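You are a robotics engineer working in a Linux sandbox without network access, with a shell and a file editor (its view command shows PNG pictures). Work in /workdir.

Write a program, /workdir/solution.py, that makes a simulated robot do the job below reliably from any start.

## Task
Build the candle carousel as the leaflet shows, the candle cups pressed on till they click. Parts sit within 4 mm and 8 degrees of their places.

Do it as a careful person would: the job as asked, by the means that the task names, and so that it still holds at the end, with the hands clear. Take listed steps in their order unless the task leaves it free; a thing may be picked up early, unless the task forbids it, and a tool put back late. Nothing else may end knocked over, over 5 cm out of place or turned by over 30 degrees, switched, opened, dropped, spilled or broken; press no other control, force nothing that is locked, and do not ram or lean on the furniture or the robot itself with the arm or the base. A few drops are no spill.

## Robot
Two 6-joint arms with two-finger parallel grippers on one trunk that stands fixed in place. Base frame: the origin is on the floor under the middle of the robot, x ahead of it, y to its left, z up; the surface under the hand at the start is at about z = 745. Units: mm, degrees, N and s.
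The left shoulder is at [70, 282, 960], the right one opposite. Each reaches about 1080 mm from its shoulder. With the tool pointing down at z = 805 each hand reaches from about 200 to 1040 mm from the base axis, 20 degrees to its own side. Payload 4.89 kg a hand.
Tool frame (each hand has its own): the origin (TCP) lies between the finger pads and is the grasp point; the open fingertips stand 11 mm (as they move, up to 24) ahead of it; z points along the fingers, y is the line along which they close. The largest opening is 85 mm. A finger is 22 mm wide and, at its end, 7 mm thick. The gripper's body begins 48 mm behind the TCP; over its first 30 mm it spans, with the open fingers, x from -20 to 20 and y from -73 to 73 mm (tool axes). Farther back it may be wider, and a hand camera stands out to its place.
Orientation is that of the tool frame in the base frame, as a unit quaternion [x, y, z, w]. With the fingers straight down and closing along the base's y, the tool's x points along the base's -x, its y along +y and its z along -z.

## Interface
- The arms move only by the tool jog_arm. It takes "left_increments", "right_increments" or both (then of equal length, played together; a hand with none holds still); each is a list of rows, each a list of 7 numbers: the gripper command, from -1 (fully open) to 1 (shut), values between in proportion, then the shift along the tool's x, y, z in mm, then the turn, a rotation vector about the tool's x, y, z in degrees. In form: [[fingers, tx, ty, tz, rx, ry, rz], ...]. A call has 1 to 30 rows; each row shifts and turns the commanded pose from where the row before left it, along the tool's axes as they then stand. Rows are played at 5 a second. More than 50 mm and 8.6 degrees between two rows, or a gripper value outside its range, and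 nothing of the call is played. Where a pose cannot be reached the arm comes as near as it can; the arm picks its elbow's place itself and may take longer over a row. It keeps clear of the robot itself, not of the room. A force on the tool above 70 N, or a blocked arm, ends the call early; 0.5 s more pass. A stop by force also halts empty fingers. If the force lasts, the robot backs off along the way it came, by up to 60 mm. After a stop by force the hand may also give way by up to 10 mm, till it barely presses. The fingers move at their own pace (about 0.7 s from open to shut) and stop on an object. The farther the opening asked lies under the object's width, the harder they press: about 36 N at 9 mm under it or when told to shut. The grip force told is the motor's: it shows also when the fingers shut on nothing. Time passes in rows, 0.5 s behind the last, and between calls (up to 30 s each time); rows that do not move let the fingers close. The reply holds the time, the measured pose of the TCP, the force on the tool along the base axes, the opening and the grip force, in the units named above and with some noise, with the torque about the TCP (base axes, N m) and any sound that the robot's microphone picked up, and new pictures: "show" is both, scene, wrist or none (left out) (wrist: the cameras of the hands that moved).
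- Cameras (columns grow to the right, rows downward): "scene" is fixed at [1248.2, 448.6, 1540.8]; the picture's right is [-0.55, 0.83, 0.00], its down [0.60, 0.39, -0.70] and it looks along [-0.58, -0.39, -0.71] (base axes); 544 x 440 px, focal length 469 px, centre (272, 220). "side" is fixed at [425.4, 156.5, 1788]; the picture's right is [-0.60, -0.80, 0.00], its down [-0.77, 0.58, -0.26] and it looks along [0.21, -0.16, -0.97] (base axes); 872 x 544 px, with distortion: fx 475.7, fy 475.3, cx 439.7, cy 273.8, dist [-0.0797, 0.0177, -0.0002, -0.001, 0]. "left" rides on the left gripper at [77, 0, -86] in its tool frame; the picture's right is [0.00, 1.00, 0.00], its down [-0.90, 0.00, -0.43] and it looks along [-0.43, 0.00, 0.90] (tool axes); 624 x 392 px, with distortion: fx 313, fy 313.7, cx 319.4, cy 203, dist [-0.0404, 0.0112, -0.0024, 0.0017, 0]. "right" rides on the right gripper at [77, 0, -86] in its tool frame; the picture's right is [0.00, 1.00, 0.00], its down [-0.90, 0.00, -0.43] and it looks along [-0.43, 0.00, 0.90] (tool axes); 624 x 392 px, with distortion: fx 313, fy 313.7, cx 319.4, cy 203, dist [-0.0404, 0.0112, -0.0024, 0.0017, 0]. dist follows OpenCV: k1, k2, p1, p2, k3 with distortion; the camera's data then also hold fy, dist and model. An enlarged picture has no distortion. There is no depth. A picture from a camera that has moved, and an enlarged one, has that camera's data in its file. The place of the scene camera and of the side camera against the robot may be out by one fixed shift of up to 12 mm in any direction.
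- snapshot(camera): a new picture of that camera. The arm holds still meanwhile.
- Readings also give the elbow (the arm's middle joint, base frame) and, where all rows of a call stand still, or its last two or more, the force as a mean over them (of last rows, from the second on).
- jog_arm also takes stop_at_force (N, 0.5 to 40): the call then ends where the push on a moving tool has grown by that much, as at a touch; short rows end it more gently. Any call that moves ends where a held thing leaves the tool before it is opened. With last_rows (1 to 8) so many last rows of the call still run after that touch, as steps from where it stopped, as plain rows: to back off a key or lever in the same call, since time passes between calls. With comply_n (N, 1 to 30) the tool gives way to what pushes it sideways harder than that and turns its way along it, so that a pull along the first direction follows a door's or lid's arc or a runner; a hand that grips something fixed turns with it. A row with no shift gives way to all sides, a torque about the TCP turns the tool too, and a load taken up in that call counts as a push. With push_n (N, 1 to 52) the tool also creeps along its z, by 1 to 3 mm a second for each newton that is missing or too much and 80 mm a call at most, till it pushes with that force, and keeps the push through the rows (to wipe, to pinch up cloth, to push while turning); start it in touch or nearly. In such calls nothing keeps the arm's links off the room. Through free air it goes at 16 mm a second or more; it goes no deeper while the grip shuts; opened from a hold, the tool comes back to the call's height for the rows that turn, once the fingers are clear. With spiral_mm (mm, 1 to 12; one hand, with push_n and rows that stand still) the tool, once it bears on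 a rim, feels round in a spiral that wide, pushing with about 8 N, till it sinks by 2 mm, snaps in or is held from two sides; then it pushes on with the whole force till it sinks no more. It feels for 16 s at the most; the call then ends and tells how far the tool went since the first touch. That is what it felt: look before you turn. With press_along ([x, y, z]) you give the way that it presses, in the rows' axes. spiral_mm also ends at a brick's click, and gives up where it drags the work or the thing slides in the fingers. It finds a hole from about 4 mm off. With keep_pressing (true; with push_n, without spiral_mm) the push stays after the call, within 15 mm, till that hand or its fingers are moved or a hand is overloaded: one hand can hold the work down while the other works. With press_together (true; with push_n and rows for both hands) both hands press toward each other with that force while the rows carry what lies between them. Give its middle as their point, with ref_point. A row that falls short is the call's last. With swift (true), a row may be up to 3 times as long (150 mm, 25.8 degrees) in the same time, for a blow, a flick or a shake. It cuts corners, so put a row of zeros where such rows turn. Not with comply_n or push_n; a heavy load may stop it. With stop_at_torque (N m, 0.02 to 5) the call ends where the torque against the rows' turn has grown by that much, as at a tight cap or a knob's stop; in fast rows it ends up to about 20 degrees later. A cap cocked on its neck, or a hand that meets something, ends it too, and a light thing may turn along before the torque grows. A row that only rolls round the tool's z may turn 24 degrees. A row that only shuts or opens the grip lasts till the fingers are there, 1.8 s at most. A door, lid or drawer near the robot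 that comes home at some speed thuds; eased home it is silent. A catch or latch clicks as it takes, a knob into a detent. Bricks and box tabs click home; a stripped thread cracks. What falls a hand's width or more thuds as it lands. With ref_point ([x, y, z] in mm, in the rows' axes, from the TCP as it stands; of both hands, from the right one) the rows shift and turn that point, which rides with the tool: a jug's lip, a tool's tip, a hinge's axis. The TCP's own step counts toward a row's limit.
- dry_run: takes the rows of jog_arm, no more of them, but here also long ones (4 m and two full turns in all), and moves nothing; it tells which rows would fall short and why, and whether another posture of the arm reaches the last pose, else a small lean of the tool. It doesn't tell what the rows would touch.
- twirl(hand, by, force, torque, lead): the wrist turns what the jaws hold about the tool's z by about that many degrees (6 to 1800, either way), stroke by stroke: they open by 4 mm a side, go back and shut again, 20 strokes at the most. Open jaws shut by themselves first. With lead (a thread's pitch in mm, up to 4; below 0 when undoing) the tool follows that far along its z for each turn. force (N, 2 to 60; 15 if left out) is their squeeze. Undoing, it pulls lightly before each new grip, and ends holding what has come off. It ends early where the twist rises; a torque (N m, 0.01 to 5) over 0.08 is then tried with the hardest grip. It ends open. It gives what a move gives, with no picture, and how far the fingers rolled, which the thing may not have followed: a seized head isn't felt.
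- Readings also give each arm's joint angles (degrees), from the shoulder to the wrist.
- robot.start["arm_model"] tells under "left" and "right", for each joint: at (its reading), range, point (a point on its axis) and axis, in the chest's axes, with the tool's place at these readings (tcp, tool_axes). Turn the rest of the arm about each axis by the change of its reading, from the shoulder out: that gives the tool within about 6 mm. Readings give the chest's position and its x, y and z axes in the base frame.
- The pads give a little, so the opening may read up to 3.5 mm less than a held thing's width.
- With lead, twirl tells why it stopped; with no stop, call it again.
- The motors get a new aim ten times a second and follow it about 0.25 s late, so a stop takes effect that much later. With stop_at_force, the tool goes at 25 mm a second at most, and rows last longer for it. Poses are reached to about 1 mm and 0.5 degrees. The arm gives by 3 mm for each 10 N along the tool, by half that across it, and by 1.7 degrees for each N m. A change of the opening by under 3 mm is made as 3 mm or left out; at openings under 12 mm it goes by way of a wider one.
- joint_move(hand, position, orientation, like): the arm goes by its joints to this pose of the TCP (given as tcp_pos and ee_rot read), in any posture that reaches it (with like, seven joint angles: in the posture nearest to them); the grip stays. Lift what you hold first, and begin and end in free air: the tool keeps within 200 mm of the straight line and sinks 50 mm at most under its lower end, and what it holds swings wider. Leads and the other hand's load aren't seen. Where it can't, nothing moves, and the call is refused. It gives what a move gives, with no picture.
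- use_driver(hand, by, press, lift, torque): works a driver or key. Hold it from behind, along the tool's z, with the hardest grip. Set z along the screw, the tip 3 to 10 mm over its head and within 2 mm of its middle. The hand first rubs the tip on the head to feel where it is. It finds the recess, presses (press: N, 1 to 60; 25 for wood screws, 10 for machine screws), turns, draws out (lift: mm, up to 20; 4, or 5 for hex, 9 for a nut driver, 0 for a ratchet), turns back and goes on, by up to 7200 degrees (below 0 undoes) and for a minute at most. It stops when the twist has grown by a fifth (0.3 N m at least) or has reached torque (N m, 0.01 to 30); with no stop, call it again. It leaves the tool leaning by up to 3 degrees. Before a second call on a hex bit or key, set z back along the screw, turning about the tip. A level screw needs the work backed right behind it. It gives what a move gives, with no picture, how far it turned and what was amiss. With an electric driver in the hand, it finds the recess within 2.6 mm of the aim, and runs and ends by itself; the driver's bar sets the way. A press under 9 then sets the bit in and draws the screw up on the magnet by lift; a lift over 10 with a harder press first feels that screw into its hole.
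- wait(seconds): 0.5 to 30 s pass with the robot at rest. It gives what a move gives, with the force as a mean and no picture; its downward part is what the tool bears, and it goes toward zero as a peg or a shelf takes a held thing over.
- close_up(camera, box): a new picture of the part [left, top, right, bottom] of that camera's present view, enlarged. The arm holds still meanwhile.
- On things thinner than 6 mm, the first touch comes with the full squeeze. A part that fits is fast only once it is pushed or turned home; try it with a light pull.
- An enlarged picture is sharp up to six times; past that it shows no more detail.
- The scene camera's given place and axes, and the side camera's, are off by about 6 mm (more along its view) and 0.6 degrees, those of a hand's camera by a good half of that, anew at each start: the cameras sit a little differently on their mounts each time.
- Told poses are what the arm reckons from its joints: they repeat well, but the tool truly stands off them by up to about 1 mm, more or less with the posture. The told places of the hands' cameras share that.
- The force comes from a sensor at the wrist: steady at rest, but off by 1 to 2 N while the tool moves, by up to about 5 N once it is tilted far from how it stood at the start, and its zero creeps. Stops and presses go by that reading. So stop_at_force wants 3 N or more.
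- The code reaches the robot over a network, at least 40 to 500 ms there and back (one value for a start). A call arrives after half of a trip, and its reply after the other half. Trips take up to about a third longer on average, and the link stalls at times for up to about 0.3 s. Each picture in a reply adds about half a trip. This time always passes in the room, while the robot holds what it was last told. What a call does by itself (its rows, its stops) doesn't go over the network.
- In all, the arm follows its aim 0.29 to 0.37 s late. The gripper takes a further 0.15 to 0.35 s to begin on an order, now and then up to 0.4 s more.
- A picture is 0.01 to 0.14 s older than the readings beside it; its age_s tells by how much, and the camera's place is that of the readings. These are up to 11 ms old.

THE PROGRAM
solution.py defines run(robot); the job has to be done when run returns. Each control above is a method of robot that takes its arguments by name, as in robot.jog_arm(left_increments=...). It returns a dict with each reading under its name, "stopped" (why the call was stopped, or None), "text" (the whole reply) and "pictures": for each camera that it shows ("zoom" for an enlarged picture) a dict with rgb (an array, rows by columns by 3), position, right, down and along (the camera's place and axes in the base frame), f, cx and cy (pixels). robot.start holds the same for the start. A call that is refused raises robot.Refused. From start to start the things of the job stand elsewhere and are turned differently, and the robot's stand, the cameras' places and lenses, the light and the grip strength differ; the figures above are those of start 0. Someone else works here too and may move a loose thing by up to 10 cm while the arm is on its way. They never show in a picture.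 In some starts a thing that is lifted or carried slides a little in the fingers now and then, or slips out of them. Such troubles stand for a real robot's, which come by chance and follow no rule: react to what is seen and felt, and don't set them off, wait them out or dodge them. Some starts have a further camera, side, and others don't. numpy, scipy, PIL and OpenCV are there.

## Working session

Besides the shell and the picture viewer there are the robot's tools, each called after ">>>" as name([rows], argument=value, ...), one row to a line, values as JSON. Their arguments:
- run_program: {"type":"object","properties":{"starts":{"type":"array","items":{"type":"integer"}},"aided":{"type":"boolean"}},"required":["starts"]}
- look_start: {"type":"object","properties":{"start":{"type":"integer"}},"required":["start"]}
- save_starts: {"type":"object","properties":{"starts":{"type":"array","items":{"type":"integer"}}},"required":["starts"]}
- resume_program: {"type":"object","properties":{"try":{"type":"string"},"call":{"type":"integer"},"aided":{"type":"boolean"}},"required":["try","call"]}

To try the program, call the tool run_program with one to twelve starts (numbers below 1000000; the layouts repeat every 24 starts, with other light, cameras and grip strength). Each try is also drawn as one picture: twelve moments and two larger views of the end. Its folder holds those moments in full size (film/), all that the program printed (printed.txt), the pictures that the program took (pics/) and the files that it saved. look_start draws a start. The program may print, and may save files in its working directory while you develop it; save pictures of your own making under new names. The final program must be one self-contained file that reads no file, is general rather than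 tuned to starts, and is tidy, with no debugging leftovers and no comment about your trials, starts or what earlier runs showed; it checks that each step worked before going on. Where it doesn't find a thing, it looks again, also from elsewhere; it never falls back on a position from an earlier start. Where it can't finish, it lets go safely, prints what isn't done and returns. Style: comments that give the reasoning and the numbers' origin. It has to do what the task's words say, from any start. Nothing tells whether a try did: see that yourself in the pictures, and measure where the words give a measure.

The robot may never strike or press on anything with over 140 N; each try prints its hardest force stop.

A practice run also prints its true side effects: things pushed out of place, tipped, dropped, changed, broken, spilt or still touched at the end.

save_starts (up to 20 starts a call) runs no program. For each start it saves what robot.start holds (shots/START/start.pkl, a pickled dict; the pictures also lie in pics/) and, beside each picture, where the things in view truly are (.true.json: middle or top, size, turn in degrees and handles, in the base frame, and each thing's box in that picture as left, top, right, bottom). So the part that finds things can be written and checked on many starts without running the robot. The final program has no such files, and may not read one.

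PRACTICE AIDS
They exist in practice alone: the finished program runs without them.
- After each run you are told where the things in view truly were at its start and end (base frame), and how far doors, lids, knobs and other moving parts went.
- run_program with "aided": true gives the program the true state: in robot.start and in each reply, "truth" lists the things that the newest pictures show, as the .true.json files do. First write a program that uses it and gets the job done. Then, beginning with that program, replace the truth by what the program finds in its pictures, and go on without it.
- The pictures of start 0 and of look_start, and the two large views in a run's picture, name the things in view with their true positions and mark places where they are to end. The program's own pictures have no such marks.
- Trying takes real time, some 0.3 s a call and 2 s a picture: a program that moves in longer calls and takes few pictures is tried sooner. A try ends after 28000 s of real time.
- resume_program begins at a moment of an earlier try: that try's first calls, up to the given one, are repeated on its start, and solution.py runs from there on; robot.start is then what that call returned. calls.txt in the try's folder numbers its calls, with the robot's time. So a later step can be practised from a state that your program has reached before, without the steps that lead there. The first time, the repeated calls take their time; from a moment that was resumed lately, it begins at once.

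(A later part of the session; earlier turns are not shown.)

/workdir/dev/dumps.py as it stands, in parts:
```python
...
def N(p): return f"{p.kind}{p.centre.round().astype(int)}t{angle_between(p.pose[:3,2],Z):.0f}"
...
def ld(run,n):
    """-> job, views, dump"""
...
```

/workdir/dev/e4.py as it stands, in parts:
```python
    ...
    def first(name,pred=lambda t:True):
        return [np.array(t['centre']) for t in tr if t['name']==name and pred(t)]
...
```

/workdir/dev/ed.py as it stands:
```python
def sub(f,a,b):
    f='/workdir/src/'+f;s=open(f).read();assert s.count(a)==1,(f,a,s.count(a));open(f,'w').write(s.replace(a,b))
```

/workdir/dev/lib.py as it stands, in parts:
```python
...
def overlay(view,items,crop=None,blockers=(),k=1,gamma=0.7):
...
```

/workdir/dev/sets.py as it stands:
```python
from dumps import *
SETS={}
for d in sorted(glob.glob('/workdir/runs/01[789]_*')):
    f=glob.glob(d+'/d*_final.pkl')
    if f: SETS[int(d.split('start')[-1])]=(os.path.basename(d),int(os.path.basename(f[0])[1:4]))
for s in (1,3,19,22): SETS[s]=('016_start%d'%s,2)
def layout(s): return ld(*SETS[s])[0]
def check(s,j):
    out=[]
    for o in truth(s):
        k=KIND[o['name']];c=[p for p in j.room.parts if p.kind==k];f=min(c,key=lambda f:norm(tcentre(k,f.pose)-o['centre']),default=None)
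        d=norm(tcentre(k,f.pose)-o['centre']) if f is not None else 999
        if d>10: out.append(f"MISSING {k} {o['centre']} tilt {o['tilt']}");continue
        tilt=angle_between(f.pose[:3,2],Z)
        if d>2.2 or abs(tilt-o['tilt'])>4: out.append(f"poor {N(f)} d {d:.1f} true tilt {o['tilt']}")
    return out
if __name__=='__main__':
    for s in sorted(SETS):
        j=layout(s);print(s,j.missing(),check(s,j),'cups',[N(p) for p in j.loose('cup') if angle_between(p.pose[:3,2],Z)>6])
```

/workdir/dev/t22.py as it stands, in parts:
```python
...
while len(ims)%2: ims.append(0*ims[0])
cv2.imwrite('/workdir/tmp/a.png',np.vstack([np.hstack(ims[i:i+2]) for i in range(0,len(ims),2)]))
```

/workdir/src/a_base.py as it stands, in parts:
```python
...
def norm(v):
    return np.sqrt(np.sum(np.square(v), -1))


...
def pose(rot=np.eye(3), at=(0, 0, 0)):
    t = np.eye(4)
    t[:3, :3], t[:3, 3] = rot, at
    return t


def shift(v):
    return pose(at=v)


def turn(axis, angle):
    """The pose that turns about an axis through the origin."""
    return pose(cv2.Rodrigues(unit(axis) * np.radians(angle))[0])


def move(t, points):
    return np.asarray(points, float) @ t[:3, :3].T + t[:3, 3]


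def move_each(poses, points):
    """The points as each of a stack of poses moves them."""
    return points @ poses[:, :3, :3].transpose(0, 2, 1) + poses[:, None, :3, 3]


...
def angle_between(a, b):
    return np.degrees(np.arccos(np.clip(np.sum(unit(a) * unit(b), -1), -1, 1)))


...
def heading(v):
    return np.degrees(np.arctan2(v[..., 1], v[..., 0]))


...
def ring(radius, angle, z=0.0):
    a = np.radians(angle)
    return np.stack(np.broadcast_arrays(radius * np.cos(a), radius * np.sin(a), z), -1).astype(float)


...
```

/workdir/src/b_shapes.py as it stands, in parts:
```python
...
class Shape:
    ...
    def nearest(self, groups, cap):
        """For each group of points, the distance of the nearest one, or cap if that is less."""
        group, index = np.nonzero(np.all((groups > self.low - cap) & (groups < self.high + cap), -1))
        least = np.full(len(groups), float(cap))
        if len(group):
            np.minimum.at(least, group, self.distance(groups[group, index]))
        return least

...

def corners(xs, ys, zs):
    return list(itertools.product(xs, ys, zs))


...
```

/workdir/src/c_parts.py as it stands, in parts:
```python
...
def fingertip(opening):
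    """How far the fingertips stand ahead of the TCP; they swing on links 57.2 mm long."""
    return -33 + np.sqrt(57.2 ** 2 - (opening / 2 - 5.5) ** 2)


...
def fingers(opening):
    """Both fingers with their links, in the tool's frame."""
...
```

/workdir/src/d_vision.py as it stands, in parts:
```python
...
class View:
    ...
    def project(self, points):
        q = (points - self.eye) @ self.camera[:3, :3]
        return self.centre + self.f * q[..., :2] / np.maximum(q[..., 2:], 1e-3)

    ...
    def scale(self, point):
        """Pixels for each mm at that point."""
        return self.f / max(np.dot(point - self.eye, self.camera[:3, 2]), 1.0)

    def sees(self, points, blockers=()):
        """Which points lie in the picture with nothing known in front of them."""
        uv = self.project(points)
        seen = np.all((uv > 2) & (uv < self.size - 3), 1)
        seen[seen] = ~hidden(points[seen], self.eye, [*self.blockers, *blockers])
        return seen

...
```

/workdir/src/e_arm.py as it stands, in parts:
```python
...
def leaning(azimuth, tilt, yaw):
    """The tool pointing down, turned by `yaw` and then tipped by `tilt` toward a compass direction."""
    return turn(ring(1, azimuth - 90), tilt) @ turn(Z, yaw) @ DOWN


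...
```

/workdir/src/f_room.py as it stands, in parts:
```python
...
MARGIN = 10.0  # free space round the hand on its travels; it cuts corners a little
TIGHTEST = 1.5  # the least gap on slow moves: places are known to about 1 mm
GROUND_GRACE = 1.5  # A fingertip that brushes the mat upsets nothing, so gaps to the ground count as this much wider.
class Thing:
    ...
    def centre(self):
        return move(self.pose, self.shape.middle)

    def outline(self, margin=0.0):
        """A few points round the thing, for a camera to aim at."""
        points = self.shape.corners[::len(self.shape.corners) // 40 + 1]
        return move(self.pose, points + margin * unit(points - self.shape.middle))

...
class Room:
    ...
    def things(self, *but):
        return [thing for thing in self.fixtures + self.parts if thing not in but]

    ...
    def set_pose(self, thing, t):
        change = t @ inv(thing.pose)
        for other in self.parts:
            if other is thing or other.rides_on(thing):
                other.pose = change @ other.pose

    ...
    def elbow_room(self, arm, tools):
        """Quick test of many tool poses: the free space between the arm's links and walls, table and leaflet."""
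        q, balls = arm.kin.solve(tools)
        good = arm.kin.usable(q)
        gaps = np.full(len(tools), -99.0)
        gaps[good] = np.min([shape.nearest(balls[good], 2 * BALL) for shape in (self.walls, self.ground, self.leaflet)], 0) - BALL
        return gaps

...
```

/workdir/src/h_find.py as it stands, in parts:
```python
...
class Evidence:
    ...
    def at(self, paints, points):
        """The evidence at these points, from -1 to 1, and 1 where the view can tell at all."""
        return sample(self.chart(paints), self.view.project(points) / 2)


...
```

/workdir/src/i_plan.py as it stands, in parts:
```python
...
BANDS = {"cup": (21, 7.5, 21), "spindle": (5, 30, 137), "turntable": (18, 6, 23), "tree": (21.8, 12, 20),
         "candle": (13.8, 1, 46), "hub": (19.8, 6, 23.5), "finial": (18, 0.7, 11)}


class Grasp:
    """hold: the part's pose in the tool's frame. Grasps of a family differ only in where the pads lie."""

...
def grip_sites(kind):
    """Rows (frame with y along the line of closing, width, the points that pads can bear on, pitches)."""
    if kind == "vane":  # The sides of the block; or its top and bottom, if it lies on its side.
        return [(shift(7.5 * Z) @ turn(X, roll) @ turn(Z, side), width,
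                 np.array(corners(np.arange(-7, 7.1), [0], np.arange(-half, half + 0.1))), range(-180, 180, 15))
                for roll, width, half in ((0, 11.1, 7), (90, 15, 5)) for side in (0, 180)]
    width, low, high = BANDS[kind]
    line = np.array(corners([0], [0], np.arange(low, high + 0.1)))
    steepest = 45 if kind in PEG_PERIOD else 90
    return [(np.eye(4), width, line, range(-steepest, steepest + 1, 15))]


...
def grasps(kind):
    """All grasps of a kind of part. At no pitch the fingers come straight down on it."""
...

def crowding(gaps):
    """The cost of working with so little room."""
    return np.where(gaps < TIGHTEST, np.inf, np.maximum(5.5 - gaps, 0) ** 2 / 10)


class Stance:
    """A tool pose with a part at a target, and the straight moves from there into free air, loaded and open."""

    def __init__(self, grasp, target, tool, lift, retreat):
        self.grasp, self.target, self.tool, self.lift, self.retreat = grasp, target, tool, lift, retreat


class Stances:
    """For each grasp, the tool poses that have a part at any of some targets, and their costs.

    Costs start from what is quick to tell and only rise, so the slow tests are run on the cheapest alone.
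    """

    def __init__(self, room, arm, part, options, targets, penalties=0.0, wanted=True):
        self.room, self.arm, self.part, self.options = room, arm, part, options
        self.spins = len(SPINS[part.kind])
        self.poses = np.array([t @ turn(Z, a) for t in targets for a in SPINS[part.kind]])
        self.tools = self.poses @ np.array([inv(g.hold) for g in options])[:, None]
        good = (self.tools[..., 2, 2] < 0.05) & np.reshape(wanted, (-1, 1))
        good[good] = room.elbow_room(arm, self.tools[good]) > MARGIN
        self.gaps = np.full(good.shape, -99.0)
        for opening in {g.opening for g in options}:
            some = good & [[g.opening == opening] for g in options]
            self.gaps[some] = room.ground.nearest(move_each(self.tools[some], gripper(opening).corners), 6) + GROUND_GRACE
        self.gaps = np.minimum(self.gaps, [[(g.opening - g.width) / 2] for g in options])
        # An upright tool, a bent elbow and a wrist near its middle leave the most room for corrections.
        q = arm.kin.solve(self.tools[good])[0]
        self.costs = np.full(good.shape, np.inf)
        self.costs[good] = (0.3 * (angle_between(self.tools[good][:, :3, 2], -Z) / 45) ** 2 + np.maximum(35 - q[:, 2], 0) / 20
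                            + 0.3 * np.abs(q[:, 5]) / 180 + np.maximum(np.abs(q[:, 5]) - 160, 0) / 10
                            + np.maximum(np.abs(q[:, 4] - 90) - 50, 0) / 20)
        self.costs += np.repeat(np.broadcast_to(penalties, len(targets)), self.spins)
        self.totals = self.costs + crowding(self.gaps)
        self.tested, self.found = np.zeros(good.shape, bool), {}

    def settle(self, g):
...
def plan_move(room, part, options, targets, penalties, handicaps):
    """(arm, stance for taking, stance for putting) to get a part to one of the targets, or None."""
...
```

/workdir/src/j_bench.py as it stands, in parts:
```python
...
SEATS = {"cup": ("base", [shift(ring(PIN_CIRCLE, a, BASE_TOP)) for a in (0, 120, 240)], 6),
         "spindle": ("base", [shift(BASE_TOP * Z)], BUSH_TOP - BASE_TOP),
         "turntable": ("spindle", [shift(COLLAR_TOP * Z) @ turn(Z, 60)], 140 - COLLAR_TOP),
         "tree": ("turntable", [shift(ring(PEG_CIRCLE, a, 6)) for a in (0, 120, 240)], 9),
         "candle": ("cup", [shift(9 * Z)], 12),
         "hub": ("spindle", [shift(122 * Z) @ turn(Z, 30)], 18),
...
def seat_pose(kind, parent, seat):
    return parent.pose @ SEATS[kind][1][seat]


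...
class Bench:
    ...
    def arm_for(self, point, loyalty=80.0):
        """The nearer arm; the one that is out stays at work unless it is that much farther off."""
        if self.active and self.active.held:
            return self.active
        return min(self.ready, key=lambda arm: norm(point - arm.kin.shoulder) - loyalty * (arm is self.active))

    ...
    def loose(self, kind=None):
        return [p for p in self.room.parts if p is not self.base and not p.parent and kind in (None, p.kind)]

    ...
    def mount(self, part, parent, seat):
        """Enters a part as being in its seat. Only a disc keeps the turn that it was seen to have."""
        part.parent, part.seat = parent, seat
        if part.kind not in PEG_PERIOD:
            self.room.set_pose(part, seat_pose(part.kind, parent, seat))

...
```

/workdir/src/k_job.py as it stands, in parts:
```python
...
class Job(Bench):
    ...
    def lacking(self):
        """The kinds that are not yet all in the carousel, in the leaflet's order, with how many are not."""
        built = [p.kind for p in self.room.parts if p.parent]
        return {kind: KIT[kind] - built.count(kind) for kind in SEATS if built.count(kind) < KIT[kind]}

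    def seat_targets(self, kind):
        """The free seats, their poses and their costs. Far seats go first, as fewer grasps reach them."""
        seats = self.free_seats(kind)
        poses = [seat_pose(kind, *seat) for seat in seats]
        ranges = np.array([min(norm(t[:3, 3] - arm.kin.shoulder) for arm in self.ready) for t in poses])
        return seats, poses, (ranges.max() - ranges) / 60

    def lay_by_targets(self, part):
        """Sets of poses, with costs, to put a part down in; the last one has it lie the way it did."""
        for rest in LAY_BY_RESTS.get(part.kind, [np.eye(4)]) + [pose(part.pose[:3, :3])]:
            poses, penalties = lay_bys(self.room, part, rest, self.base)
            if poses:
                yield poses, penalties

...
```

```bash
cd /workdir/dev && export OMP_NUM_THREADS=1 OPENBLAS_NUM_THREADS=1 && cat ed.py && python3 - <<'EOF'
from ed import sub
sub('/workdir/src/i_plan.py','''    if kind == "vane":  # The sides of the block; or its top and bottom, if it lies on its side.
        return [(shift(7.5 * Z) @ turn(X, roll) @ turn(Z, side), width,
                 np.array(corners(np.arange(-7, 7.1), [0], np.arange(-half, half + 0.1))), range(-180, 180, 15))
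                for roll, width, half in ((0, 11.1, 7), (90, 15, 5)) for side in (0, 180)]
''','''    if kind == "vane":  # The block's sides; its ends, with one fingertip just short of the blade; its top and bottom.
        return [(shift(7.5 * Z) @ turn(X, roll) @ turn(Z, yaw + side), width,
                 np.array(corners(np.arange(-x, x + 1), [0], np.arange(-z, z + 1))), range(-180, 180, 15))
                for roll, yaw, width, x, z in ((0, 0, 11.1, 7, 7), (0, 90, 15.1, 5, 7), (90, 0, 15, 7, 5)) for side in (0, 180)]
''')
EOF
cat > t24.py <<'EOF'
from sets import *
t0=time.time();G=grasps('vane');print(len(G),time.time()-t0)
for g in G:
    if g.width==15.1 and g.opening==28 and g.family<75:
        b=inv(g.hold);print(g.family,'dir',b[:3,2].round(2),'tip',move(b,[0,0,fingertip(g.width)]).round(1),'cost %.2f'%g.cost)
EOF
python3 t24.py
```

```text
def sub(f,a,b):
    f='/workdir/src/'+f;s=open(f).read();assert s.count(a)==1,(f,a,s.count(a));open(f,'w').write(s.replace(a,b))
1441 1.3657567501068115Traceback (most recent call last):
  File "<stdin>", line 2, in <module>
  File "/workdir/dev/ed.py", line 2, in sub
    f='/workdir/src/'+f;s=open(f).read();assert s.count(a)==1,(f,a,s.count(a));open(f,'w').write(s.replace(a,b))
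                          ~~~~^^^
FileNotFoundError: [Errno 2] No such file or directory: '/workdir/src//workdir/src/i_plan.py'
```

```bash
cd /workdir/dev && export OMP_NUM_THREADS=1 OPENBLAS_NUM_THREADS=1 && python3 - <<'EOF'
from ed import sub
sub('i_plan.py','''    if kind == "vane":  # The sides of the block; or its top and bottom, if it lies on its side.
        return [(shift(7.5 * Z) @ turn(X, roll) @ turn(Z, side), width,
                 np.array(corners(np.arange(-7, 7.1), [0], np.arange(-half, half + 0.1))), range(-180, 180, 15))
                for roll, width, half in ((0, 11.1, 7), (90, 15, 5)) for side in (0, 180)]
''','''    if kind == "vane":  # The block's sides; its ends, with one fingertip just short of the blade; its top and bottom.
        return [(shift(7.5 * Z) @ turn(X, roll) @ turn(Z, yaw + side), width,
                 np.array(corners(np.arange(-x, x + 1), [0], np.arange(-z, z + 1))), range(-180, 180, 15))
                for roll, yaw, width, x, z in ((0, 0, 11.1, 7, 7), (0, 90, 15.1, 5, 7), (90, 0, 15, 7, 5)) for side in (0, 180)]
''')
EOF
python3 t24.py
```

```text
1551 1.7631289958953857
50 dir [-0.   -0.26  0.97] tip [0.  6.2 6. ] cost 6.27
50 dir [-0.   -0.26  0.97] tip [0.  5.3 5.7] cost 6.07
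51 dir [-0.   -0.5   0.87] tip [0.  7.2 8.7] cost 6.48
51 dir [-0.   -0.5   0.87] tip [0.  6.3 8.2] cost 6.18
51 dir [-0.   -0.5   0.87] tip [0.  4.6 7.2] cost 5.83
51 dir [-0.   -0.5   0.87] tip [-0.  -5.4  2.6] cost 5.23
51 dir [-0.   -0.5   0.87] tip [-0.  -7.2  1.6] cost 5.95
52 dir [-0.   -0.71  0.71] tip [-0.  -4.3 -0.3] cost 6.50
56 dir [-0.   -0.97 -0.26] tip [-0.  -0.6 -7.1] cost 6.23
56 dir [-0.   -0.97 -0.26] tip [-0.  -1.6 -7.4] cost 5.97
57 dir [-0.   -0.87 -0.5 ] tip [-0.  -9.5 17.7] cost 5.84
57 dir [-0.   -0.87 -0.5 ] tip [ -0.  -10.4  17.2] cost 5.51
57 dir [-0.   -0.87 -0.5 ] tip [ -0.  -11.3  16.7] cost 5.34
57 dir [-0.   -0.87 -0.5 ] tip [ -0.  -12.1  16.2] cost 5.30
57 dir [-0.   -0.87 -0.5 ] tip [ 0.   3.1 -6.2] cost 6.04
57 dir [-0.   -0.87 -0.5 ] tip [ 0.   1.4 -7.2] cost 5.50
57 dir [-0.   -0.87 -0.5 ] tip [ 0.   0.5 -7.7] cost 5.36
57 dir [-0.   -0.87 -0.5 ] tip [-0.  -1.2 -8.7] cost 5.21
63 dir [ 0.    0.5  -0.87] tip [ 0.   2.3 11.8] cost 5.01
63 dir [ 0.    0.5  -0.87] tip [ 0.   4.1 12.8] cost 5.10
63 dir [ 0.    0.5  -0.87] tip [ 0.   4.9 13.3] cost 5.28
63 dir [ 0.    0.5  -0.87] tip [ 0.   5.8 13.8] cost 5.64
69 dir [0.   0.87 0.5 ] tip [ 0.   9.5 -2.7] cost 6.03
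69 dir [0.   0.87 0.5 ] tip [ 0.   9.9 -1.3] cost 5.06
69 dir [0.   0.87 0.5 ] tip [-0.  -1.9 23.1] cost 6.51
70 dir [0.   0.71 0.71] tip [ 0.  11.3 -0.3] cost 6.27
```

```bash
cd /workdir/dev && export OMP_NUM_THREADS=1 OPENBLAS_NUM_THREADS=1 && cat > t25.py <<'EOF'
from sets import *
def G(plan):
    g=plan[1].grasp;b=inv(g.hold)
    return f"{plan[0].name[0]} w{g.width}/{g.opening} dir{b[:3,2].round(1)} tip{move(b,[0,0,fingertip(g.width)]).round(0)} c{g.cost:.1f} tilts "+'%.0f %.0f'%tuple(angle_between(s.tool[:3,2],-Z) for s in plan[1:])
def dry(j,kinds,verbose=1):
    room=j.room;j.active=None
    for a in j.arms:
        t=heading(room.mat[:3,3]-a.kin.shoulder)*.3;a.at=a.aim=shift(a.kin.shoulder*[1,1,0]+ring(370,t,1080))@leaning(0,0,t)
    stat={}
    for kind in SEATS:
      while kind in j.lacking():
        if not j.loose(kind): print('none',kind);break
        part=min(j.loose(kind),key=lambda p:(p.tries,-p.centre[2]));t0=time.time();arm=j.arm_for(part.centre)
        seats,poses,pen=j.seat_targets(kind)
        if kind not in kinds: j.mount(part,*seats[0]);room.set_pose(part,poses[0]);continue
        part.tries+=1;part.n=getattr(part,'n',0)+1
        H={o:1.5*(o is not arm) for o in j.ready};opts=[g for g in grasps(kind) if kind!='cup' or g.pitch<20]
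        plan=plan_move(room,part,opts,poses,pen,H);how='direct'
        if not plan:
            for k,(poses,pen) in enumerate(j.lay_by_targets(part)):
                plan=plan_move(room,part,grasps(kind),poses,pen,H);how='stage%d'%k
                if plan: break
        if not plan or part.n>4:
            print('  NO PLAN' if not plan else '  LOOP',N(part),part.pose[2,:3].round(2),'%.1fs'%(time.time()-t0));stat['none']=stat.get('none',0)+1
            if part.tries>1 or part.n>4: j.mount(part,*seats[0]);room.set_pose(part,seat_pose(kind,*seats[0]))
            continue
        g=plan[1].grasp;stat[how]=stat.get(how,0)+1;part.tries=0
        if verbose>1 or verbose and (how!='direct' or time.time()-t0>5): print('  ',how,N(part),G(plan),'tgt',seats[plan[2].target][1] if how=='direct' else plan[2].tool[:2,3].round(),'%.1fs'%(time.time()-t0))
        part.pose=plan[2].tool@g.hold
        if how=='direct': j.mount(part,*seats[plan[2].target])
    print('  ',stat)
if __name__=='__main__':
    kinds=sys.argv[2].split(',') if sys.argv[2]!='all' else list(SEATS)
    for s in map(int,sys.argv[3:]):
        print('==',s);dry(layout(s),kinds,int(sys.argv[1]));sys.stdout.flush()
EOF
(timeout 550 python3 t25.py 2 vane 1 3 19 0 18 > /workdir/tmp/o1.txt 2>&1 &  timeout 550 python3 t25.py 2 vane 23 13 14 21 6 > /workdir/tmp/o2.txt 2>&1; wait); cat /workdir/tmp/o1.txt /workdir/tmp/o2.txt
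```

```text
== 1
  NO PLAN vane[ 862 -180  764]t53 [-0.06 -0.8   0.6 ] 2.1s
   stage0 vane[868 139 761]t30 l w15.1/28 dir[ 0.   0.5 -0.9] tip[ 0.  3. 12.] c5.0 tilts 8 9 tgt [ 666. -175.] 2.7s
   direct vane[ 670 -150  761]t28 r w11.1/24 dir[ 0.3  0.  -1. ] tip[2. 0. 9.] c3.0 tilts 27 15 tgt 0 0.2s
   direct vane[814 324 761]t30 l w11.1/24 dir[ 0.3  0.  -1. ] tip[ 3.  0. 10.] c3.4 tilts 30 15 tgt 5 0.1s
   direct vane[ 755 -308  760]t27 r w11.1/24 dir[ 0.3  0.  -1. ] tip[2. 0. 9.] c3.0 tilts 26 15 tgt 1 0.1s
   direct vane[ 816 -389  760]t28 r w11.1/24 dir[-0.  0. -1.] tip[ 0.  0. 10.] c3.3 tilts 28 0 tgt 4 0.1s
  NO PLAN vane[958 272 751]t27 [-0.15 -0.43  0.89] 0.3s
  NO PLAN vane[ 862 -180  764]t53 [-0.06 -0.8   0.6 ] 0.4s
  NO PLAN vane[958 272 751]t27 [-0.15 -0.43  0.89] 0.3s
   {'none': 4, 'stage0': 1, 'direct': 4}
== 3
  NO PLAN vane[831 127 766]t20 [0.06 0.35 0.94] 4.1s
   direct vane[840 320 761]t29 l w11.1/18 dir[ 0.7  0.  -0.7] tip[ 9.  0. 13.] c4.0 tilts 45 45 tgt 0 0.1s
   stage0 vane[ 794 -335  760]t29 r w15.1/28 dir[ 0.   0.5 -0.9] tip[ 0.  3. 12.] c5.0 tilts 9 9 tgt [ 668. -175.] 2.4s
   direct vane[ 671 -150  760]t28 r w11.1/24 dir[ 0.3  0.  -1. ] tip[2. 0. 9.] c3.0 tilts 27 15 tgt 5 0.1s
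   direct vane[ 678 -340  760]t27 r w11.1/24 dir[ 0.3  0.  -1. ] tip[ 3.  0. 10.] c3.4 tilts 26 15 tgt 1 0.1s
   direct vane[ 694 -433  757]t15 r w11.1/24 dir[-0.  0. -1.] tip[0. 0. 8.] c2.6 tilts 15 0 tgt 4 0.2s
  NO PLAN vane[943 317 756]t33 [-0.29 -0.46  0.84] 0.3s
  NO PLAN vane[831 127 766]t20 [0.06 0.35 0.94] 3.2s
  NO PLAN vane[943 317 756]t33 [-0.29 -0.46  0.84] 0.3s
   {'none': 4, 'direct': 4, 'stage0': 1}
== 19
   direct vane[ 865 -160  770]t2 r w11.1/24 dir[-0.  0. -1.] tip[-0.  0.  4.] c2.1 tilts 2 0 tgt 5 0.3s
   direct vane[715 146 765]t29 l w11.1/24 dir[ 0. -0. -1.] tip[0. 0. 8.] c2.6 tilts 29 0 tgt 1 0.3s
   stage0 vane[853 247 764]t27 l w15.1/28 dir[ 0.   0.5 -0.9] tip[ 0.  2. 12.] c5.0 tilts 3 9 tgt [ 668. -175.] 3.0s
   stage0 vane[ 875 -324  761]t29 r w15.1/28 dir[ 0.   0.5 -0.9] tip[ 0.  4. 13.] c5.1 tilts 8 9 tgt [679. 127.] 2.9s
   direct vane[ 670 -150  760]t28 r w11.1/24 dir[ 0.3  0.  -1. ] tip[2. 0. 9.] c3.0 tilts 27 15 tgt 0 0.1s
   direct vane[671 150 760]t28 l w11.1/24 dir[ 0.3 -0.  -1. ] tip[ 2. -0.  9.] c3.0 tilts 27 15 tgt 4 0.1s
   stage0 vane[ 778 -211  759]t27 r w15.1/28 dir[ 0.   0.5 -0.9] tip[ 0.  3. 12.] c5.0 tilts 9 9 tgt [ 667. -175.] 3.7s
   direct vane[ 670 -150  760]t28 r w11.1/24 dir[ 0. -0. -1.] tip[-0.  0. 10.] c3.3 tilts 28 0 tgt 2 0.2s
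  NO PLAN vane[949 205 754]t57 [ 0.01 -0.84  0.55] 0.3s
  NO PLAN vane[949 205 754]t57 [ 0.01 -0.84  0.55] 0.3s
   {'direct': 5, 'stage0': 3, 'none': 2}
== 0
   direct vane[ 865 -231  771]t3 r w11.1/24 dir[-0.  0. -1.] tip[-0.  0.  4.] c2.1 tilts 3 0 tgt 5 0.3s
   direct vane[819 203 764]t13 l w11.1/24 dir[ 0.3  0.  -1. ] tip[2. 0. 9.] c3.0 tilts 22 15 tgt 0 0.1s
   direct vane[827 338 760]t29 l w11.1/24 dir[ 0.3 -0.  -1. ] tip[ 2. -0.  9.] c3.0 tilts 28 15 tgt 4 0.2s
   direct vane[905 160 760]t28 l w11.1/24 dir[ 0. -0. -1.] tip[-0.  0. 10.] c3.3 tilts 28 0 tgt 1 0.1s
   stage0 vane[ 881 -301  760]t28 r w11.1/18 dir[ 0.7  0.  -0.7] tip[ 9.  0. 13.] c4.0 tilts 43 44 tgt [ 661. -184.] 1.1s
   direct vane[ 671 -150  760]t28 r w11.1/24 dir[ 0. -0. -1.] tip[-0.  0. 10.] c3.3 tilts 28 0 tgt 2 0.1s
   stage2 vane[ 962 -179  750]t153 r w15.1/28 dir[-0.  -0.5  0.9] tip[0. 5. 7.] c5.8 tilts 8 8 tgt [ 664. -175.] 1.0s
   stage2 vane[ 671 -150  760]t153 r w11.1/24 dir[ 0.3 -0.   1. ] tip[ 3. -0.  5.] c4.2 tilts 26 26 tgt [ 647. -170.] 0.5s
   stage2 vane[ 671 -150  760]t153 r w11.1/24 dir[ 0.3 -0.   1. ] tip[ 3. -0.  5.] c4.2 tilts 26 26 tgt [ 647. -170.] 0.6s
   stage2 vane[ 671 -150  760]t153 r w11.1/24 dir[ 0.3 -0.   1. ] tip[ 3. -0.  5.] c4.2 tilts 26 26 tgt [ 647. -170.] 0.6s
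  LOOP vane[ 671 -150  760]t153 [-0.13  0.43 -0.89] 0.5s
   {'direct': 5, 'stage0': 1, 'stage2': 4, 'none': 1}
== 18
   direct vane[864 263 765]t18 l w11.1/24 dir[-0.3  0.  -1. ] tip[-2.  0.  8.] c2.7 tilts 21 15 tgt 1 0.1s
   direct vane[ 847 -176  761]t7 r w11.1/24 dir[ 0.5  0.  -0.9] tip[ 5.  0. 11.] c3.6 tilts 29 30 tgt 0 0.3s
  NO PLAN vane[872 140 760]t28 [-0.15 -0.44  0.89] 2.8s
   stage2 vane[956 255 756]t90 l w15/28 dir[-0.3  1.  -0. ] tip[-2.  2.  8.] c2.7 tilts 6 6 tgt [672. 121.] 0.5s
   stage2 vane[669 149 764]t90 l w15/28 dir[ 0.  1. -0.] tip[0. 2. 8.] c2.6 tilts 9 9 tgt [672. 118.] 0.7s
   stage2 vane[669 149 764]t90 l w15/28 dir[ 0.  1. -0.] tip[0. 2. 8.] c2.6 tilts 9 9 tgt [672. 118.] 0.7s
   stage2 vane[669 149 764]t90 l w15/28 dir[ 0.  1. -0.] tip[0. 2. 8.] c2.6 tilts 9 9 tgt [672. 118.] 0.8s
  LOOP vane[669 149 764]t90 [ 0.16 -0.99  0.  ] 0.8s
   stage2 vane[ 969 -297  754]t85 r w15.1/22 dir[-0.  -0.9 -0.5] tip[ 0.  3. -6.] c6.0 tilts 26 26 tgt [674. -98.] 1.1s
   stage2 vane[ 669 -131  765]t85 r w15/28 dir[-0.3 -1.   0. ] tip[-2. -2.  8.] c3.6 tilts 8 8 tgt [672. 177.] 1.2s
   stage2 vane[669 149 765]t85 l w15/28 dir[-0.3 -1.   0. ] tip[-3. -2.  8.] c3.6 tilts 8 8 tgt [ 672. -102.] 1.0s
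   stage2 vane[ 669 -131  765]t85 r w15/28 dir[-0.3 -1.   0. ] tip[-2. -2.  8.] c3.6 tilts 8 8 tgt [672. 177.] 1.1s
  LOOP vane[669 149 765]t85 [0.15 0.98 0.09] 1.0s
   direct vane[ 633 -302  752]t1 r w11.1/24 dir[-0.  0. -1.] tip[ 0.  0. 10.] c3.9 tilts 1 0 tgt 5 0.3s
  NO PLAN vane[872 140 760]t28 [-0.15 -0.44  0.89] 3.0s
   {'direct': 3, 'none': 4, 'stage2': 8}
== 23
   direct vane[ 864 -210  772]t2 r w11.1/24 dir[-0.  0. -1.] tip[-0.  0.  4.] c2.1 tilts 2 0 tgt 0 1.9s
   direct vane[ 832 -334  762]t1 r w11.1/18 dir[ 0. -0. -1.] tip[ 0. -0.  4.] c2.1 tilts 1 0 tgt 5 0.2s
   direct vane[ 839 -433  761]t27 r w11.1/24 dir[ 0.3  0.  -1. ] tip[2. 0. 9.] c3.0 tilts 27 15 tgt 1 0.1s
   direct vane[824 286 760]t28 l w11.1/18 dir[ 0. -0. -1.] tip[0. 0. 8.] c2.6 tilts 28 0 tgt 2 0.1s
   direct vane[822 185 760]t27 l w11.1/24 dir[ 0.3  0.  -1. ] tip[2. 0. 9.] c3.0 tilts 26 15 tgt 4 0.2s
  NO PLAN vane[957 243 753]t48 [-0.06 -0.74  0.67] 0.3s
  NO PLAN vane[957 243 753]t48 [-0.06 -0.74  0.67] 0.3s
   {'direct': 5, 'none': 2}
== 13
   direct vane[ 849 -246  761]t27 r w11.1/24 dir[ 0.3 -0.  -1. ] tip[ 2. -0.  9.] c3.0 tilts 26 15 tgt 5 0.1s
   direct vane[886 122 761]t28 l w11.1/24 dir[ 0.3  0.  -1. ] tip[2. 0. 9.] c3.0 tilts 27 15 tgt 0 0.1s
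  NO PLAN vane[851 211 761]t28 [-0.15 -0.44  0.89] 0.6s
   direct vane[880 323 761]t28 l w11.1/24 dir[ 0. -0. -1.] tip[-0.  0. 10.] c3.3 tilts 28 0 tgt 1 0.1s
   stage0 vane[ 895 -437  760]t28 r w15.1/28 dir[ 0.   0.5 -0.9] tip[ 0.  3. 12.] c5.0 tilts 9 9 tgt [ 667. -225.] 2.7s
   direct vane[ 670 -200  761]t28 r w11.1/24 dir[ 0.3 -0.  -1. ] tip[ 2. -0.  9.] c3.0 tilts 27 15 tgt 4 0.2s
   stage2 vane[ 941 -282  760]t89 r w15/28 dir[-0.  1. -0.] tip[-0.  2.  8.] c2.6 tilts 1 1 tgt [ 658. -227.] 0.5s
   stage0 vane[ 670 -200  769]t89 r w15.1/28 dir[ 0.   0.5 -0.9] tip[ 0.  3. 12.] c5.0 tilts 59 9 tgt [ 667. -225.] 3.2s
   direct vane[ 670 -200  761]t28 r w11.1/24 dir[ 0.3 -0.  -1. ] tip[ 2. -0.  9.] c3.0 tilts 27 15 tgt 2 0.1s
  NO PLAN vane[851 211 761]t28 [-0.15 -0.44  0.89] 0.6s
   {'direct': 5, 'none': 2, 'stage0': 2, 'stage2': 1}
== 14
   direct vane[864 211 771]t2 l w11.1/24 dir[-0.  0. -1.] tip[-0.  0.  4.] c2.1 tilts 2 0 tgt 0 0.3s
   direct vane[ 827 -238  765]t21 r w11.1/24 dir[-0.  0. -1.] tip[0. 0. 8.] c2.6 tilts 21 0 tgt 5 0.2s
  NO PLAN vane[812 145 762]t50 [-0.04 -0.76  0.65] 0.6s
   direct vane[865 296 761]t26 l w11.1/24 dir[ 0. -0. -1.] tip[0. 0. 8.] c2.6 tilts 26 0 tgt 1 0.1s
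   direct vane[ 658 -237  760]t29 r w11.1/24 dir[ 0. -0. -1.] tip[-0.  0. 10.] c3.3 tilts 29 0 tgt 4 0.2s
   direct vane[ 799 -390  760]t29 r w11.1/18 dir[-0.3  0.  -1. ] tip[-3.  0. 10.] c3.4 tilts 36 15 tgt 2 0.1s
  NO PLAN vane[812 145 762]t50 [-0.04 -0.76  0.65] 0.7s
   {'direct': 5, 'none': 2}
== 21
   stage0 vane[773 165 765]t32 l w15.1/28 dir[ 0.   0.5 -0.9] tip[ 0.  2. 12.] c5.0 tilts 2 9 tgt [ 667. -175.] 3.5s
   stage2 vane[746 264 764]t67 l w15/22 dir[-0.  1. -0.] tip[ 0. -1.  8.] c3.9 tilts 23 23 tgt [680. 121.] 0.5s
   stage0 vane[669 150 764]t67 l w15.1/28 dir[ 0.   0.5 -0.9] tip[ 0.  3. 12.] c5.0 tilts 38 9 tgt [679. 127.] 1.2s
  NO PLAN vane[880 378 761]t28 [-0.15 -0.44  0.89] 0.3s
   direct vane[ 819 -277  761]t8 r w11.1/24 dir[ 0.3  0.  -1. ] tip[ 3.  0. 10.] c3.4 tilts 15 15 tgt 0 0.4s
   direct vane[669 150 760]t28 l w11.1/24 dir[ 0.3  0.  -1. ] tip[2. 0. 9.] c3.0 tilts 27 15 tgt 5 0.1s
   direct vane[ 669 -150  760]t28 r w11.1/24 dir[ 0.3  0.  -1. ] tip[2. 0. 9.] c3.0 tilts 27 15 tgt 1 0.1s
   direct vane[ 881 -370  760]t28 r w11.1/24 dir[-0.  0. -1.] tip[ 0.  0. 10.] c3.3 tilts 28 0 tgt 4 0.1s
   direct vane[ 750 -290  760]t27 r w11.1/24 dir[-0.  0. -1.] tip[ 0.  0. 10.] c3.3 tilts 27 0 tgt 2 0.1s
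  NO PLAN vane[880 378 761]t28 [-0.15 -0.44  0.89] 0.3s
   {'stage0': 2, 'stage2': 1, 'none': 2, 'direct': 5}
== 6
   direct vane[ 711 -379  764]t24 r w11.1/24 dir[ 0. -0. -1.] tip[0. 0. 8.] c2.6 tilts 24 0 tgt 1 0.2s
   direct vane[ 836 -406  763]t30 r w11.1/24 dir[ 0.7  0.  -0.7] tip[ 9.  0. 13.] c4.0 tilts 37 45 tgt 0 0.3s
   direct vane[ 418 -724  759]t27 r w11.1/18 dir[-0.  0. -1.] tip[0. 0. 8.] c2.6 tilts 27 0 tgt 5 0.1s
   stage0 vane[ 557 -351  759]t89 r w15.1/28 dir[ 0.   0.5 -0.9] tip[ 0.  3. 12.] c5.0 tilts 59 9 tgt [ 648. -322.] 4.3s
   direct vane[ 651 -297  760]t28 r w11.1/24 dir[ 0.3 -0.  -1. ] tip[ 2. -0.  9.] c3.0 tilts 27 15 tgt 2 0.2s
   direct vane[ 541 -687  759]t26 r w11.1/24 dir[ 0.3 -0.  -1. ] tip[ 3. -0. 10.] c3.4 tilts 26 15 tgt 4 0.3s
   stage2 vane[ 535 -811  755]t90 r w15/22 dir[ 0.3  1.  -0. ] tip[ 3. -3.  8.] c5.1 tilts 24 24 tgt [ 408. -640.] 0.4s
   stage2 vane[ 439 -623  765]t90 r w15/28 dir[-0.3  1.  -0. ] tip[-3.  2.  7.] c2.7 tilts 6 6 tgt [ 636. -322.] 1.6s
   stage2 vane[ 651 -297  765]t90 r w15/28 dir[-0.3  1.  -0. ] tip[-3.  2.  7.] c2.7 tilts 6 6 tgt [ 636. -322.] 1.0s
   stage2 vane[ 651 -297  765]t90 r w15/28 dir[-0.3  1.  -0. ] tip[-3.  2.  7.] c2.7 tilts 6 6 tgt [ 636. -322.] 1.0s
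  LOOP vane[ 651 -297  765]t90 [ 0.16 -0.99  0.01] 1.0s
   {'direct': 5, 'stage0': 1, 'stage2': 4, 'none': 1}
```

```bash
cd /workdir/dev && export OMP_NUM_THREADS=1 OPENBLAS_NUM_THREADS=1 && cat > t26.py <<'EOF'
from sets import *
# draw awkward vanes from the survey views
cases=[(1,(862,-180)),(1,(958,272)),(3,(831,127)),(3,(943,317)),(19,(949,205)),(18,(872,140)),(23,(957,243)),(13,(851,211)),(14,(812,145)),(21,(880,378)),(21,(746,264)),(18,(969,-297))]
ims=[]
for s,xy in cases:
    run,n=SETS[s];j=layout(s);p=min(j.loose('vane'),key=lambda p:norm(p.centre[:2]-xy))
    vs=ld(run,1)[1];v=max(vs,key=lambda v:v.sees(p.outline(25)).mean()**4*v.scale(p.centre))
    im=overlay(v,[],k=1);c=v.project(p.centre);h=int(62*v.scale(p.centre))
    im=cv2.getRectSubPix(im,(2*h,2*h),tuple(map(float,c)));im=cv2.resize(im,(330,330),interpolation=cv2.INTER_CUBIC);cv2.putText(im,f'{s} {xy}',(3,14),0,.5,(0,0,255),1);ims.append(im)
cv2.imwrite('/workdir/tmp/a.png',np.vstack([np.hstack(ims[i:i+4]) for i in range(0,12,4)]))
EOF
python3 t26.py
```

```text
(no output)
```

View /workdir/tmp/a.png

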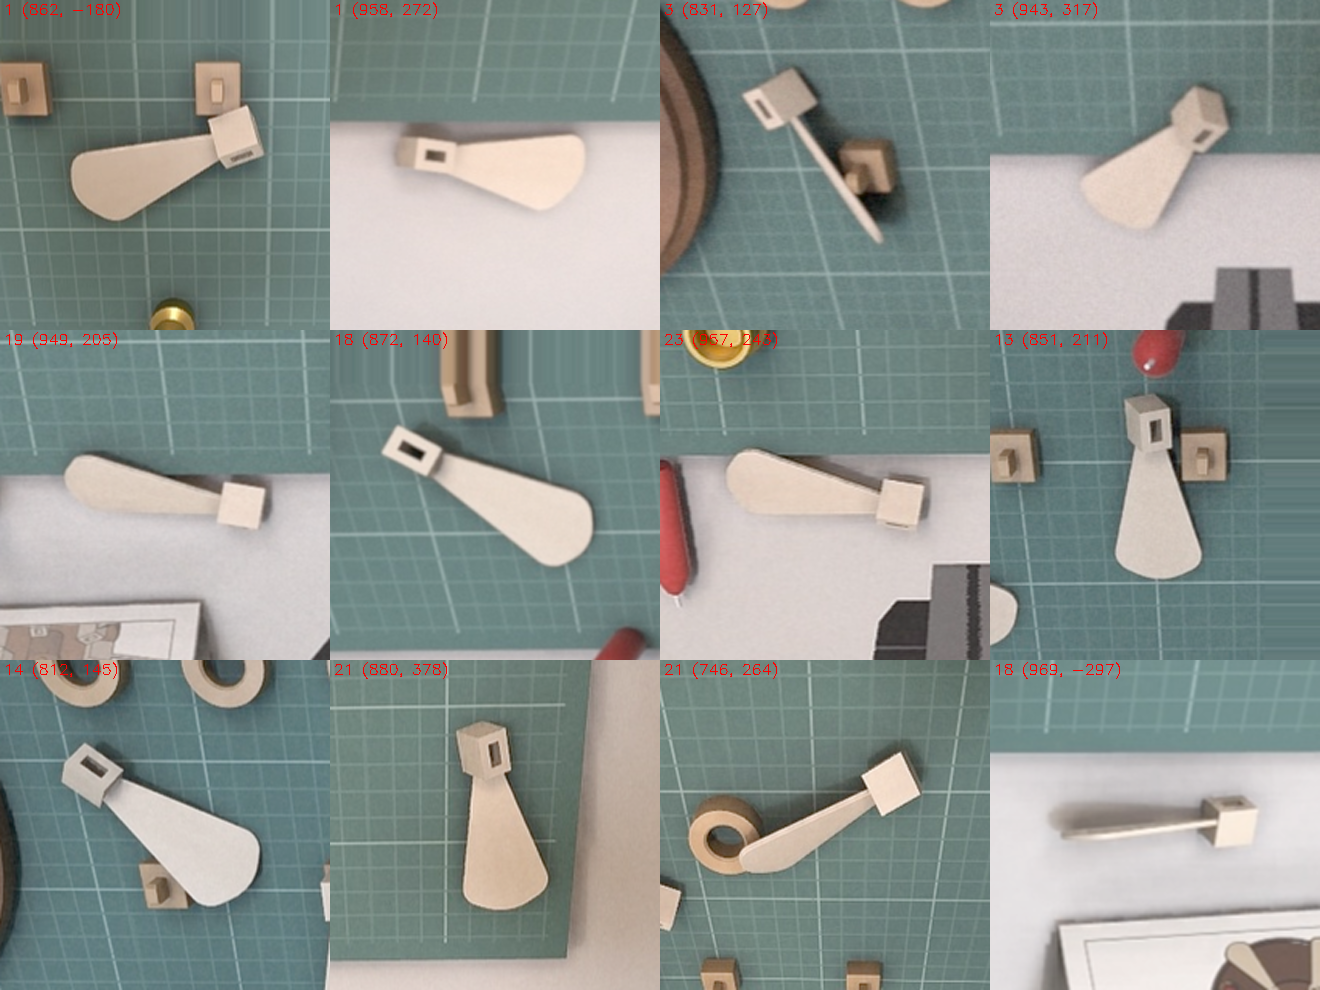

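```bash
cd /workdir/dev && export OMP_NUM_THREADS=1 OPENBLAS_NUM_THREADS=1 && python3 - <<'EOF'
from ed import sub
sub('i_plan.py','''def crowding(gaps):
    """The cost of working with so little room."""
    return np.where(gaps < TIGHTEST, np.inf, np.maximum(5.5 - gaps, 0) ** 2 / 10)
''','''def crowding(gaps):
    """The cost of working with so little room."""
    return np.where(gaps < TIGHTEST, np.inf, np.maximum(5.5 - gaps, 0) ** 2 / 10)


def bites(points, places):
    """For each place (x, z) of the fingertips: the least and the greatest y of the points between the pads,
    and how far the hold is from square, as the tangent of the friction angle that it needs.

    That angle is the slant of the line between the two contacts, or of a face that the rim of a pad comes down on.
    """
    x, y, z = points.T
    depth = np.minimum(11 - np.abs(x - places[:, :1]), places[:, 1:] - z)
    sides, contacts, slopes = [], [], []
    for sign in (-1, 1):
        inner, actual, outer = (np.where(depth > margin, sign * y, -99).max(1) for margin in (2, 0, -1.5))
        near = (depth > 0) & (sign * y > actual[:, None] - 0.7)
        contacts.append([[np.where(near, way * v, -99).max(1) for way in (1, -1)] for v in (x, z)])
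        sides.append(sign * actual)
        slopes.append((outer - inner) / 3.5)
    apart = np.maximum(-(np.array(contacts[0]) + np.array(contacts[1])[:, ::-1]).min(1), 0)
    width = sides[1] - sides[0]
    return *sides, np.where(width > 1, np.maximum(norm(apart.T) / np.maximum(width, 1), np.max(slopes, 0)), np.inf)


def rough_grasps(room, arm, part):
    """Grasps that take a part as it lies, by whatever corners the hand can get at. They serve only to move it."""
    toward, spots = heading(part.centre - arm.kin.shoulder), BITE_SPOTS[part.kind]
    points = move(part.pose, part.shape.points[::len(part.shape.points) // 1200 + 1])
    places = np.array(corners(np.arange(-8, 9, 4), np.arange(-2, 9, 2)))
    rows, tools = [], []
    for family, ((aside, tilt), yaw, spot) in enumerate(itertools.product(
            [(0, 0), *corners(range(0, 360, 45), (13, 27)), (0, 42)], range(0, 180, 15), spots)):
        frame = shift(move(part.pose, spot)) @ leaning(toward + aside, tilt, yaw)
        local = move(inv(frame), points)
        low, high, slant = bites(local[np.abs(local[:, 0]) < 21], places)
        for k in np.flatnonzero(slant < 0.62):
            tip = frame @ shift([places[k, 0], (low[k] + high[k]) / 2, places[k, 1] - fingertip(high[k] - low[k])])
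            cost = 4 + 4 * slant[k] + 0.05 * abs(places[k, 0]) + 0.15 * (8 - places[k, 1]) + norm(spot - spots[0]) / 15
            for side, slack in itertools.product((0, 180), (12, 6)):
                tools.append(tip @ turn(Z, side))
                rows.append((high[k] - low[k], 2 * np.ceil((high[k] - low[k] + slack) / 2), cost, 2 * family + side // 180))
    widths, openings, costs, families = np.reshape(rows, (-1, 4)).T
    tools, gaps = np.reshape(tools, (-1, 4, 4)), (openings - widths) / 2
    near = np.vstack([move(thing.pose, thing.shape.points) for thing in room.things(part)])
    near = near[norm(near - part.centre) < 70][::3]
    good = room.elbow_room(arm, tools) > MARGIN
    for opening in np.unique(openings):
        for some in np.array_split(np.flatnonzero(good & (openings == opening)), 10):
            hand = fingers(int(opening))
            gaps[some] = np.min([gaps[some], room.ground.nearest(move_each(tools[some], hand.points[::3]), 6) + GROUND_GRACE,
                                 hand.nearest(move_each(inv(tools[some]), np.vstack([near, points[::6]])), 6)], 0)
    totals = np.where(good, costs + crowding(gaps), np.inf)
    order = np.argsort(totals)[:np.isfinite(totals).sum()]
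    best = order[np.sort(np.unique(families[order], return_index=True)[1])][:200]
    return [Grasp(inv(tools[k]) @ part.pose, widths[k], int(openings[k]), costs[k], families[k]) for k in best]
''')
sub('i_plan.py','''"hub": (19.8, 6, 23.5), "finial": (18, 0.7, 11)}
''','''"hub": (19.8, 6, 23.5), "finial": (18, 0.7, 11)}
# Where else a part may be taken, the best place first.
BITE_SPOTS = {kind: np.outer([(low + high) / 2], Z) for kind, (_, low, high) in BANDS.items()}
BITE_SPOTS["vane"] = np.array([(0, 0, 7.5), (22, 0, 8), (48, 0, 8)])
''')
EOF
cat > t27.py <<'EOF'
from sets import *
cases=[(1,(862,-180)),(1,(958,272)),(3,(831,127)),(3,(943,317)),(19,(949,205)),(18,(872,140)),(23,(957,243)),(13,(851,211)),(14,(812,145)),(21,(880,378)),(21,(746,264)),(18,(969,-297))]
for s,xy in cases:
    j=layout(s);p=min(j.loose('vane'),key=lambda p:norm(p.centre[:2]-xy));j.active=None
    j.room.parts=[q for q in j.room.parts if q.kind in ('base','vane','finial')]
    arm=j.arm_for(p.centre);t0=time.time();G=rough_grasps(j.room,arm,p);print(s,N(p),len(G),'%.1fs'%(time.time()-t0))
    for g in G[:3]:
        b=inv(g.hold);tool=p.pose@b
        print('     w%.1f/%d c%.1f'%(g.width,g.opening,g.cost),'close',b[:3,1].round(2),'tip',move(b,[0,0,fingertip(g.width)]).round(),'tilt %.0f'%angle_between(tool[:3,2],-Z),'gap',j.room.gaps(arm,tool[None],g.opening,things=j.room.things(p)))
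EOF
python3 t27.py
```

```text
Traceback (most recent call last):
  File "/workdir/dev/t27.py", line 6, in <module>
    arm=j.arm_for(p.centre);t0=time.time();G=rough_grasps(j.room,arm,p);print(s,N(p),len(G),'%.1fs'%(time.time()-t0))
                                             ~~~~~~~~~~~~^^^^^^^^^^^^^^
  File "/workdir/src/i_plan.py", line 108, in rough_grasps
    places = np.array(corners(np.arange(-8, 9, 4), np.arange(-2, 9, 2)))
                      ~~~~~~~^^^^^^^^^^^^^^^^^^^^^^^^^^^^^^^^^^^^^^^^^^
TypeError: corners() missing 1 required positional argument: 'zs'
```

```bash
cd /workdir/dev && export OMP_NUM_THREADS=1 OPENBLAS_NUM_THREADS=1 && python3 - <<'EOF'
from ed import sub
sub('b_shapes.py','''def corners(xs, ys, zs):
    return list(itertools.product(xs, ys, zs))
''','''def corners(*ranges):
    return list(itertools.product(*ranges))
''')
EOF
python3 t27.py
```

```text
1 vane[ 862 -180  764]t53 200 2.8s
     w73.4/86 c4.0 close [-0.99  0.09  0.04] tip [29.  5.  3.] tilt 13 gap [6.52]
     w73.4/86 c4.0 close [-0.99  0.1   0.03] tip [29.  4.  2.] tilt 0 gap [8.24]
     w73.3/86 c4.0 close [-0.99  0.1   0.03] tip [29.  2.  1.] tilt 13 gap [6.88]
1 vane[958 272 751]t27 146 1.6s
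     w72.3/86 c5.3 close [ 0.95 -0.29 -0.09] tip [27. -4.  4.] tilt 13 gap [4.18]
     w72.3/86 c5.3 close [-0.95  0.29  0.09] tip [27. -4.  4.] tilt 13 gap [3.94]
     w73.4/86 c5.6 close [0.96 0.14 0.23] tip [29.  4.  2.] tilt 0 gap [5.36]
3 vane[831 127 766]t20 200 2.6s
     w73.4/86 c4.0 close [ 0.99  0.07 -0.09] tip [28. -1. -2.] tilt 0 gap [7.99]
     w73.4/86 c4.0 close [-0.99 -0.07  0.09] tip [28. -1. -2.] tilt 0 gap [7.99]
     w73.0/86 c4.0 close [-0.98  0.18 -0.  ] tip [27. -8.  0.] tilt 0 gap [5.52]
3 vane[943 317 756]t33 200 1.3s
     w18.3/32 c4.4 close [0.09 0.86 0.51] tip [2. 4. 1.] tilt 0 gap [4.61]
     w18.3/32 c4.4 close [-0.09 -0.86 -0.51] tip [2. 4. 1.] tilt 0 gap [4.61]
     w18.5/32 c4.6 close [-0.04 -0.79 -0.62] tip [2. 2. 5.] tilt 13 gap [3.65]
19 vane[949 205 754]t57 103 1.4s
     w73.7/86 c4.0 close [-0.98 -0.11 -0.15] tip [27. 10.  7.] tilt 0 gap [3.76]
     w73.6/86 c4.0 close [-0.98 -0.06 -0.18] tip [27.  9. 10.] tilt 13 gap [3.25]
     w72.3/86 c4.5 close [-0.94  0.27  0.23] tip [27.  2.  2.] tilt 13 gap [3.47]
18 vane[872 140 760]t28 200 2.1s
     w73.6/86 c4.0 close [0.99 0.04 0.14] tip [28.  6.  5.] tilt 13 gap [3.15]
     w73.6/86 c4.0 close [-0.99 -0.04 -0.14] tip [28.  6.  5.] tilt 13 gap [3.15]
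     w73.0/86 c4.6 close [ 0.98 -0.19 -0.01] tip [28. -4.  3.] tilt 13 gap [4.97]
23 vane[957 243 753]t48 110 1.3s
     w73.6/86 c4.0 close [-0.98 -0.07 -0.16] tip [28.  8.  7.] tilt 0 gap [7.49]
     w73.5/86 c4.0 close [-0.98 -0.03 -0.19] tip [28.  8.  9.] tilt 13 gap [4.27]
     w23.2/30 c4.5 close [0.58 0.52 0.63] tip [-6.  9.  5.] tilt 0 gap [3.28]
13 vane[851 211 761]t28 200 2.5s
     w71.9/84 c4.4 close [-0.95  0.3  -0.01] tip [28. -2.  1.] tilt 13 gap [4.7]
     w71.9/84 c4.4 close [ 0.95 -0.3   0.01] tip [28. -2.  1.] tilt 13 gap [4.7]
     w73.0/86 c4.5 close [0.96 0.2  0.19] tip [26.  9.  8.] tilt 13 gap [3.67]
14 vane[812 145 762]t50 200 3.4s
     w73.4/86 c4.0 close [ 1.   -0.09 -0.04] tip [29.  4.  1.] tilt 0 gap [3.99]
     w73.4/86 c4.0 close [-1.    0.09  0.04] tip [29.  4.  1.] tilt 0 gap [3.99]
     w73.7/86 c4.2 close [0.98 0.08 0.16] tip [28.  6.  4.] tilt 0 gap [3.55]
21 vane[880 378 761]t28 183 1.2s
     w72.6/86 c4.7 close [0.94 0.25 0.23] tip [26.  7.  7.] tilt 13 gap [5.22]
     w72.6/86 c4.7 close [-0.94 -0.25 -0.23] tip [26.  7.  7.] tilt 13 gap [5.22]
     w73.5/86 c4.6 close [1.   0.04 0.08] tip [28.  4.  7.] tilt 13 gap [3.59]
21 vane[746 264 764]t67 200 2.1s
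     w73.2/86 c4.4 close [-0.99  0.11  0.  ] tip [29.  3.  6.] tilt 13 gap [4.02]
     w73.2/86 c4.4 close [ 0.99 -0.11 -0.  ] tip [29.  3.  6.] tilt 13 gap [4.02]
     w73.4/86 c4.5 close [-0.97 -0.14 -0.19] tip [26. 11. 10.] tilt 0 gap [3.98]
18 vane[ 969 -297  754]t85 200 1.1s
     w73.2/86 c4.0 close [-0.99  0.15  0.02] tip [ 27. -12.   6.] tilt 0 gap [4.03]
     w72.9/86 c4.6 close [-1.    0.02 -0.  ] tip [29. -4.  7.] tilt 13 gap [3.36]
     w73.2/86 c4.9 close [-0.98  0.18  0.03] tip [27. -7.  6.] tilt 13 gap [5.19]
```

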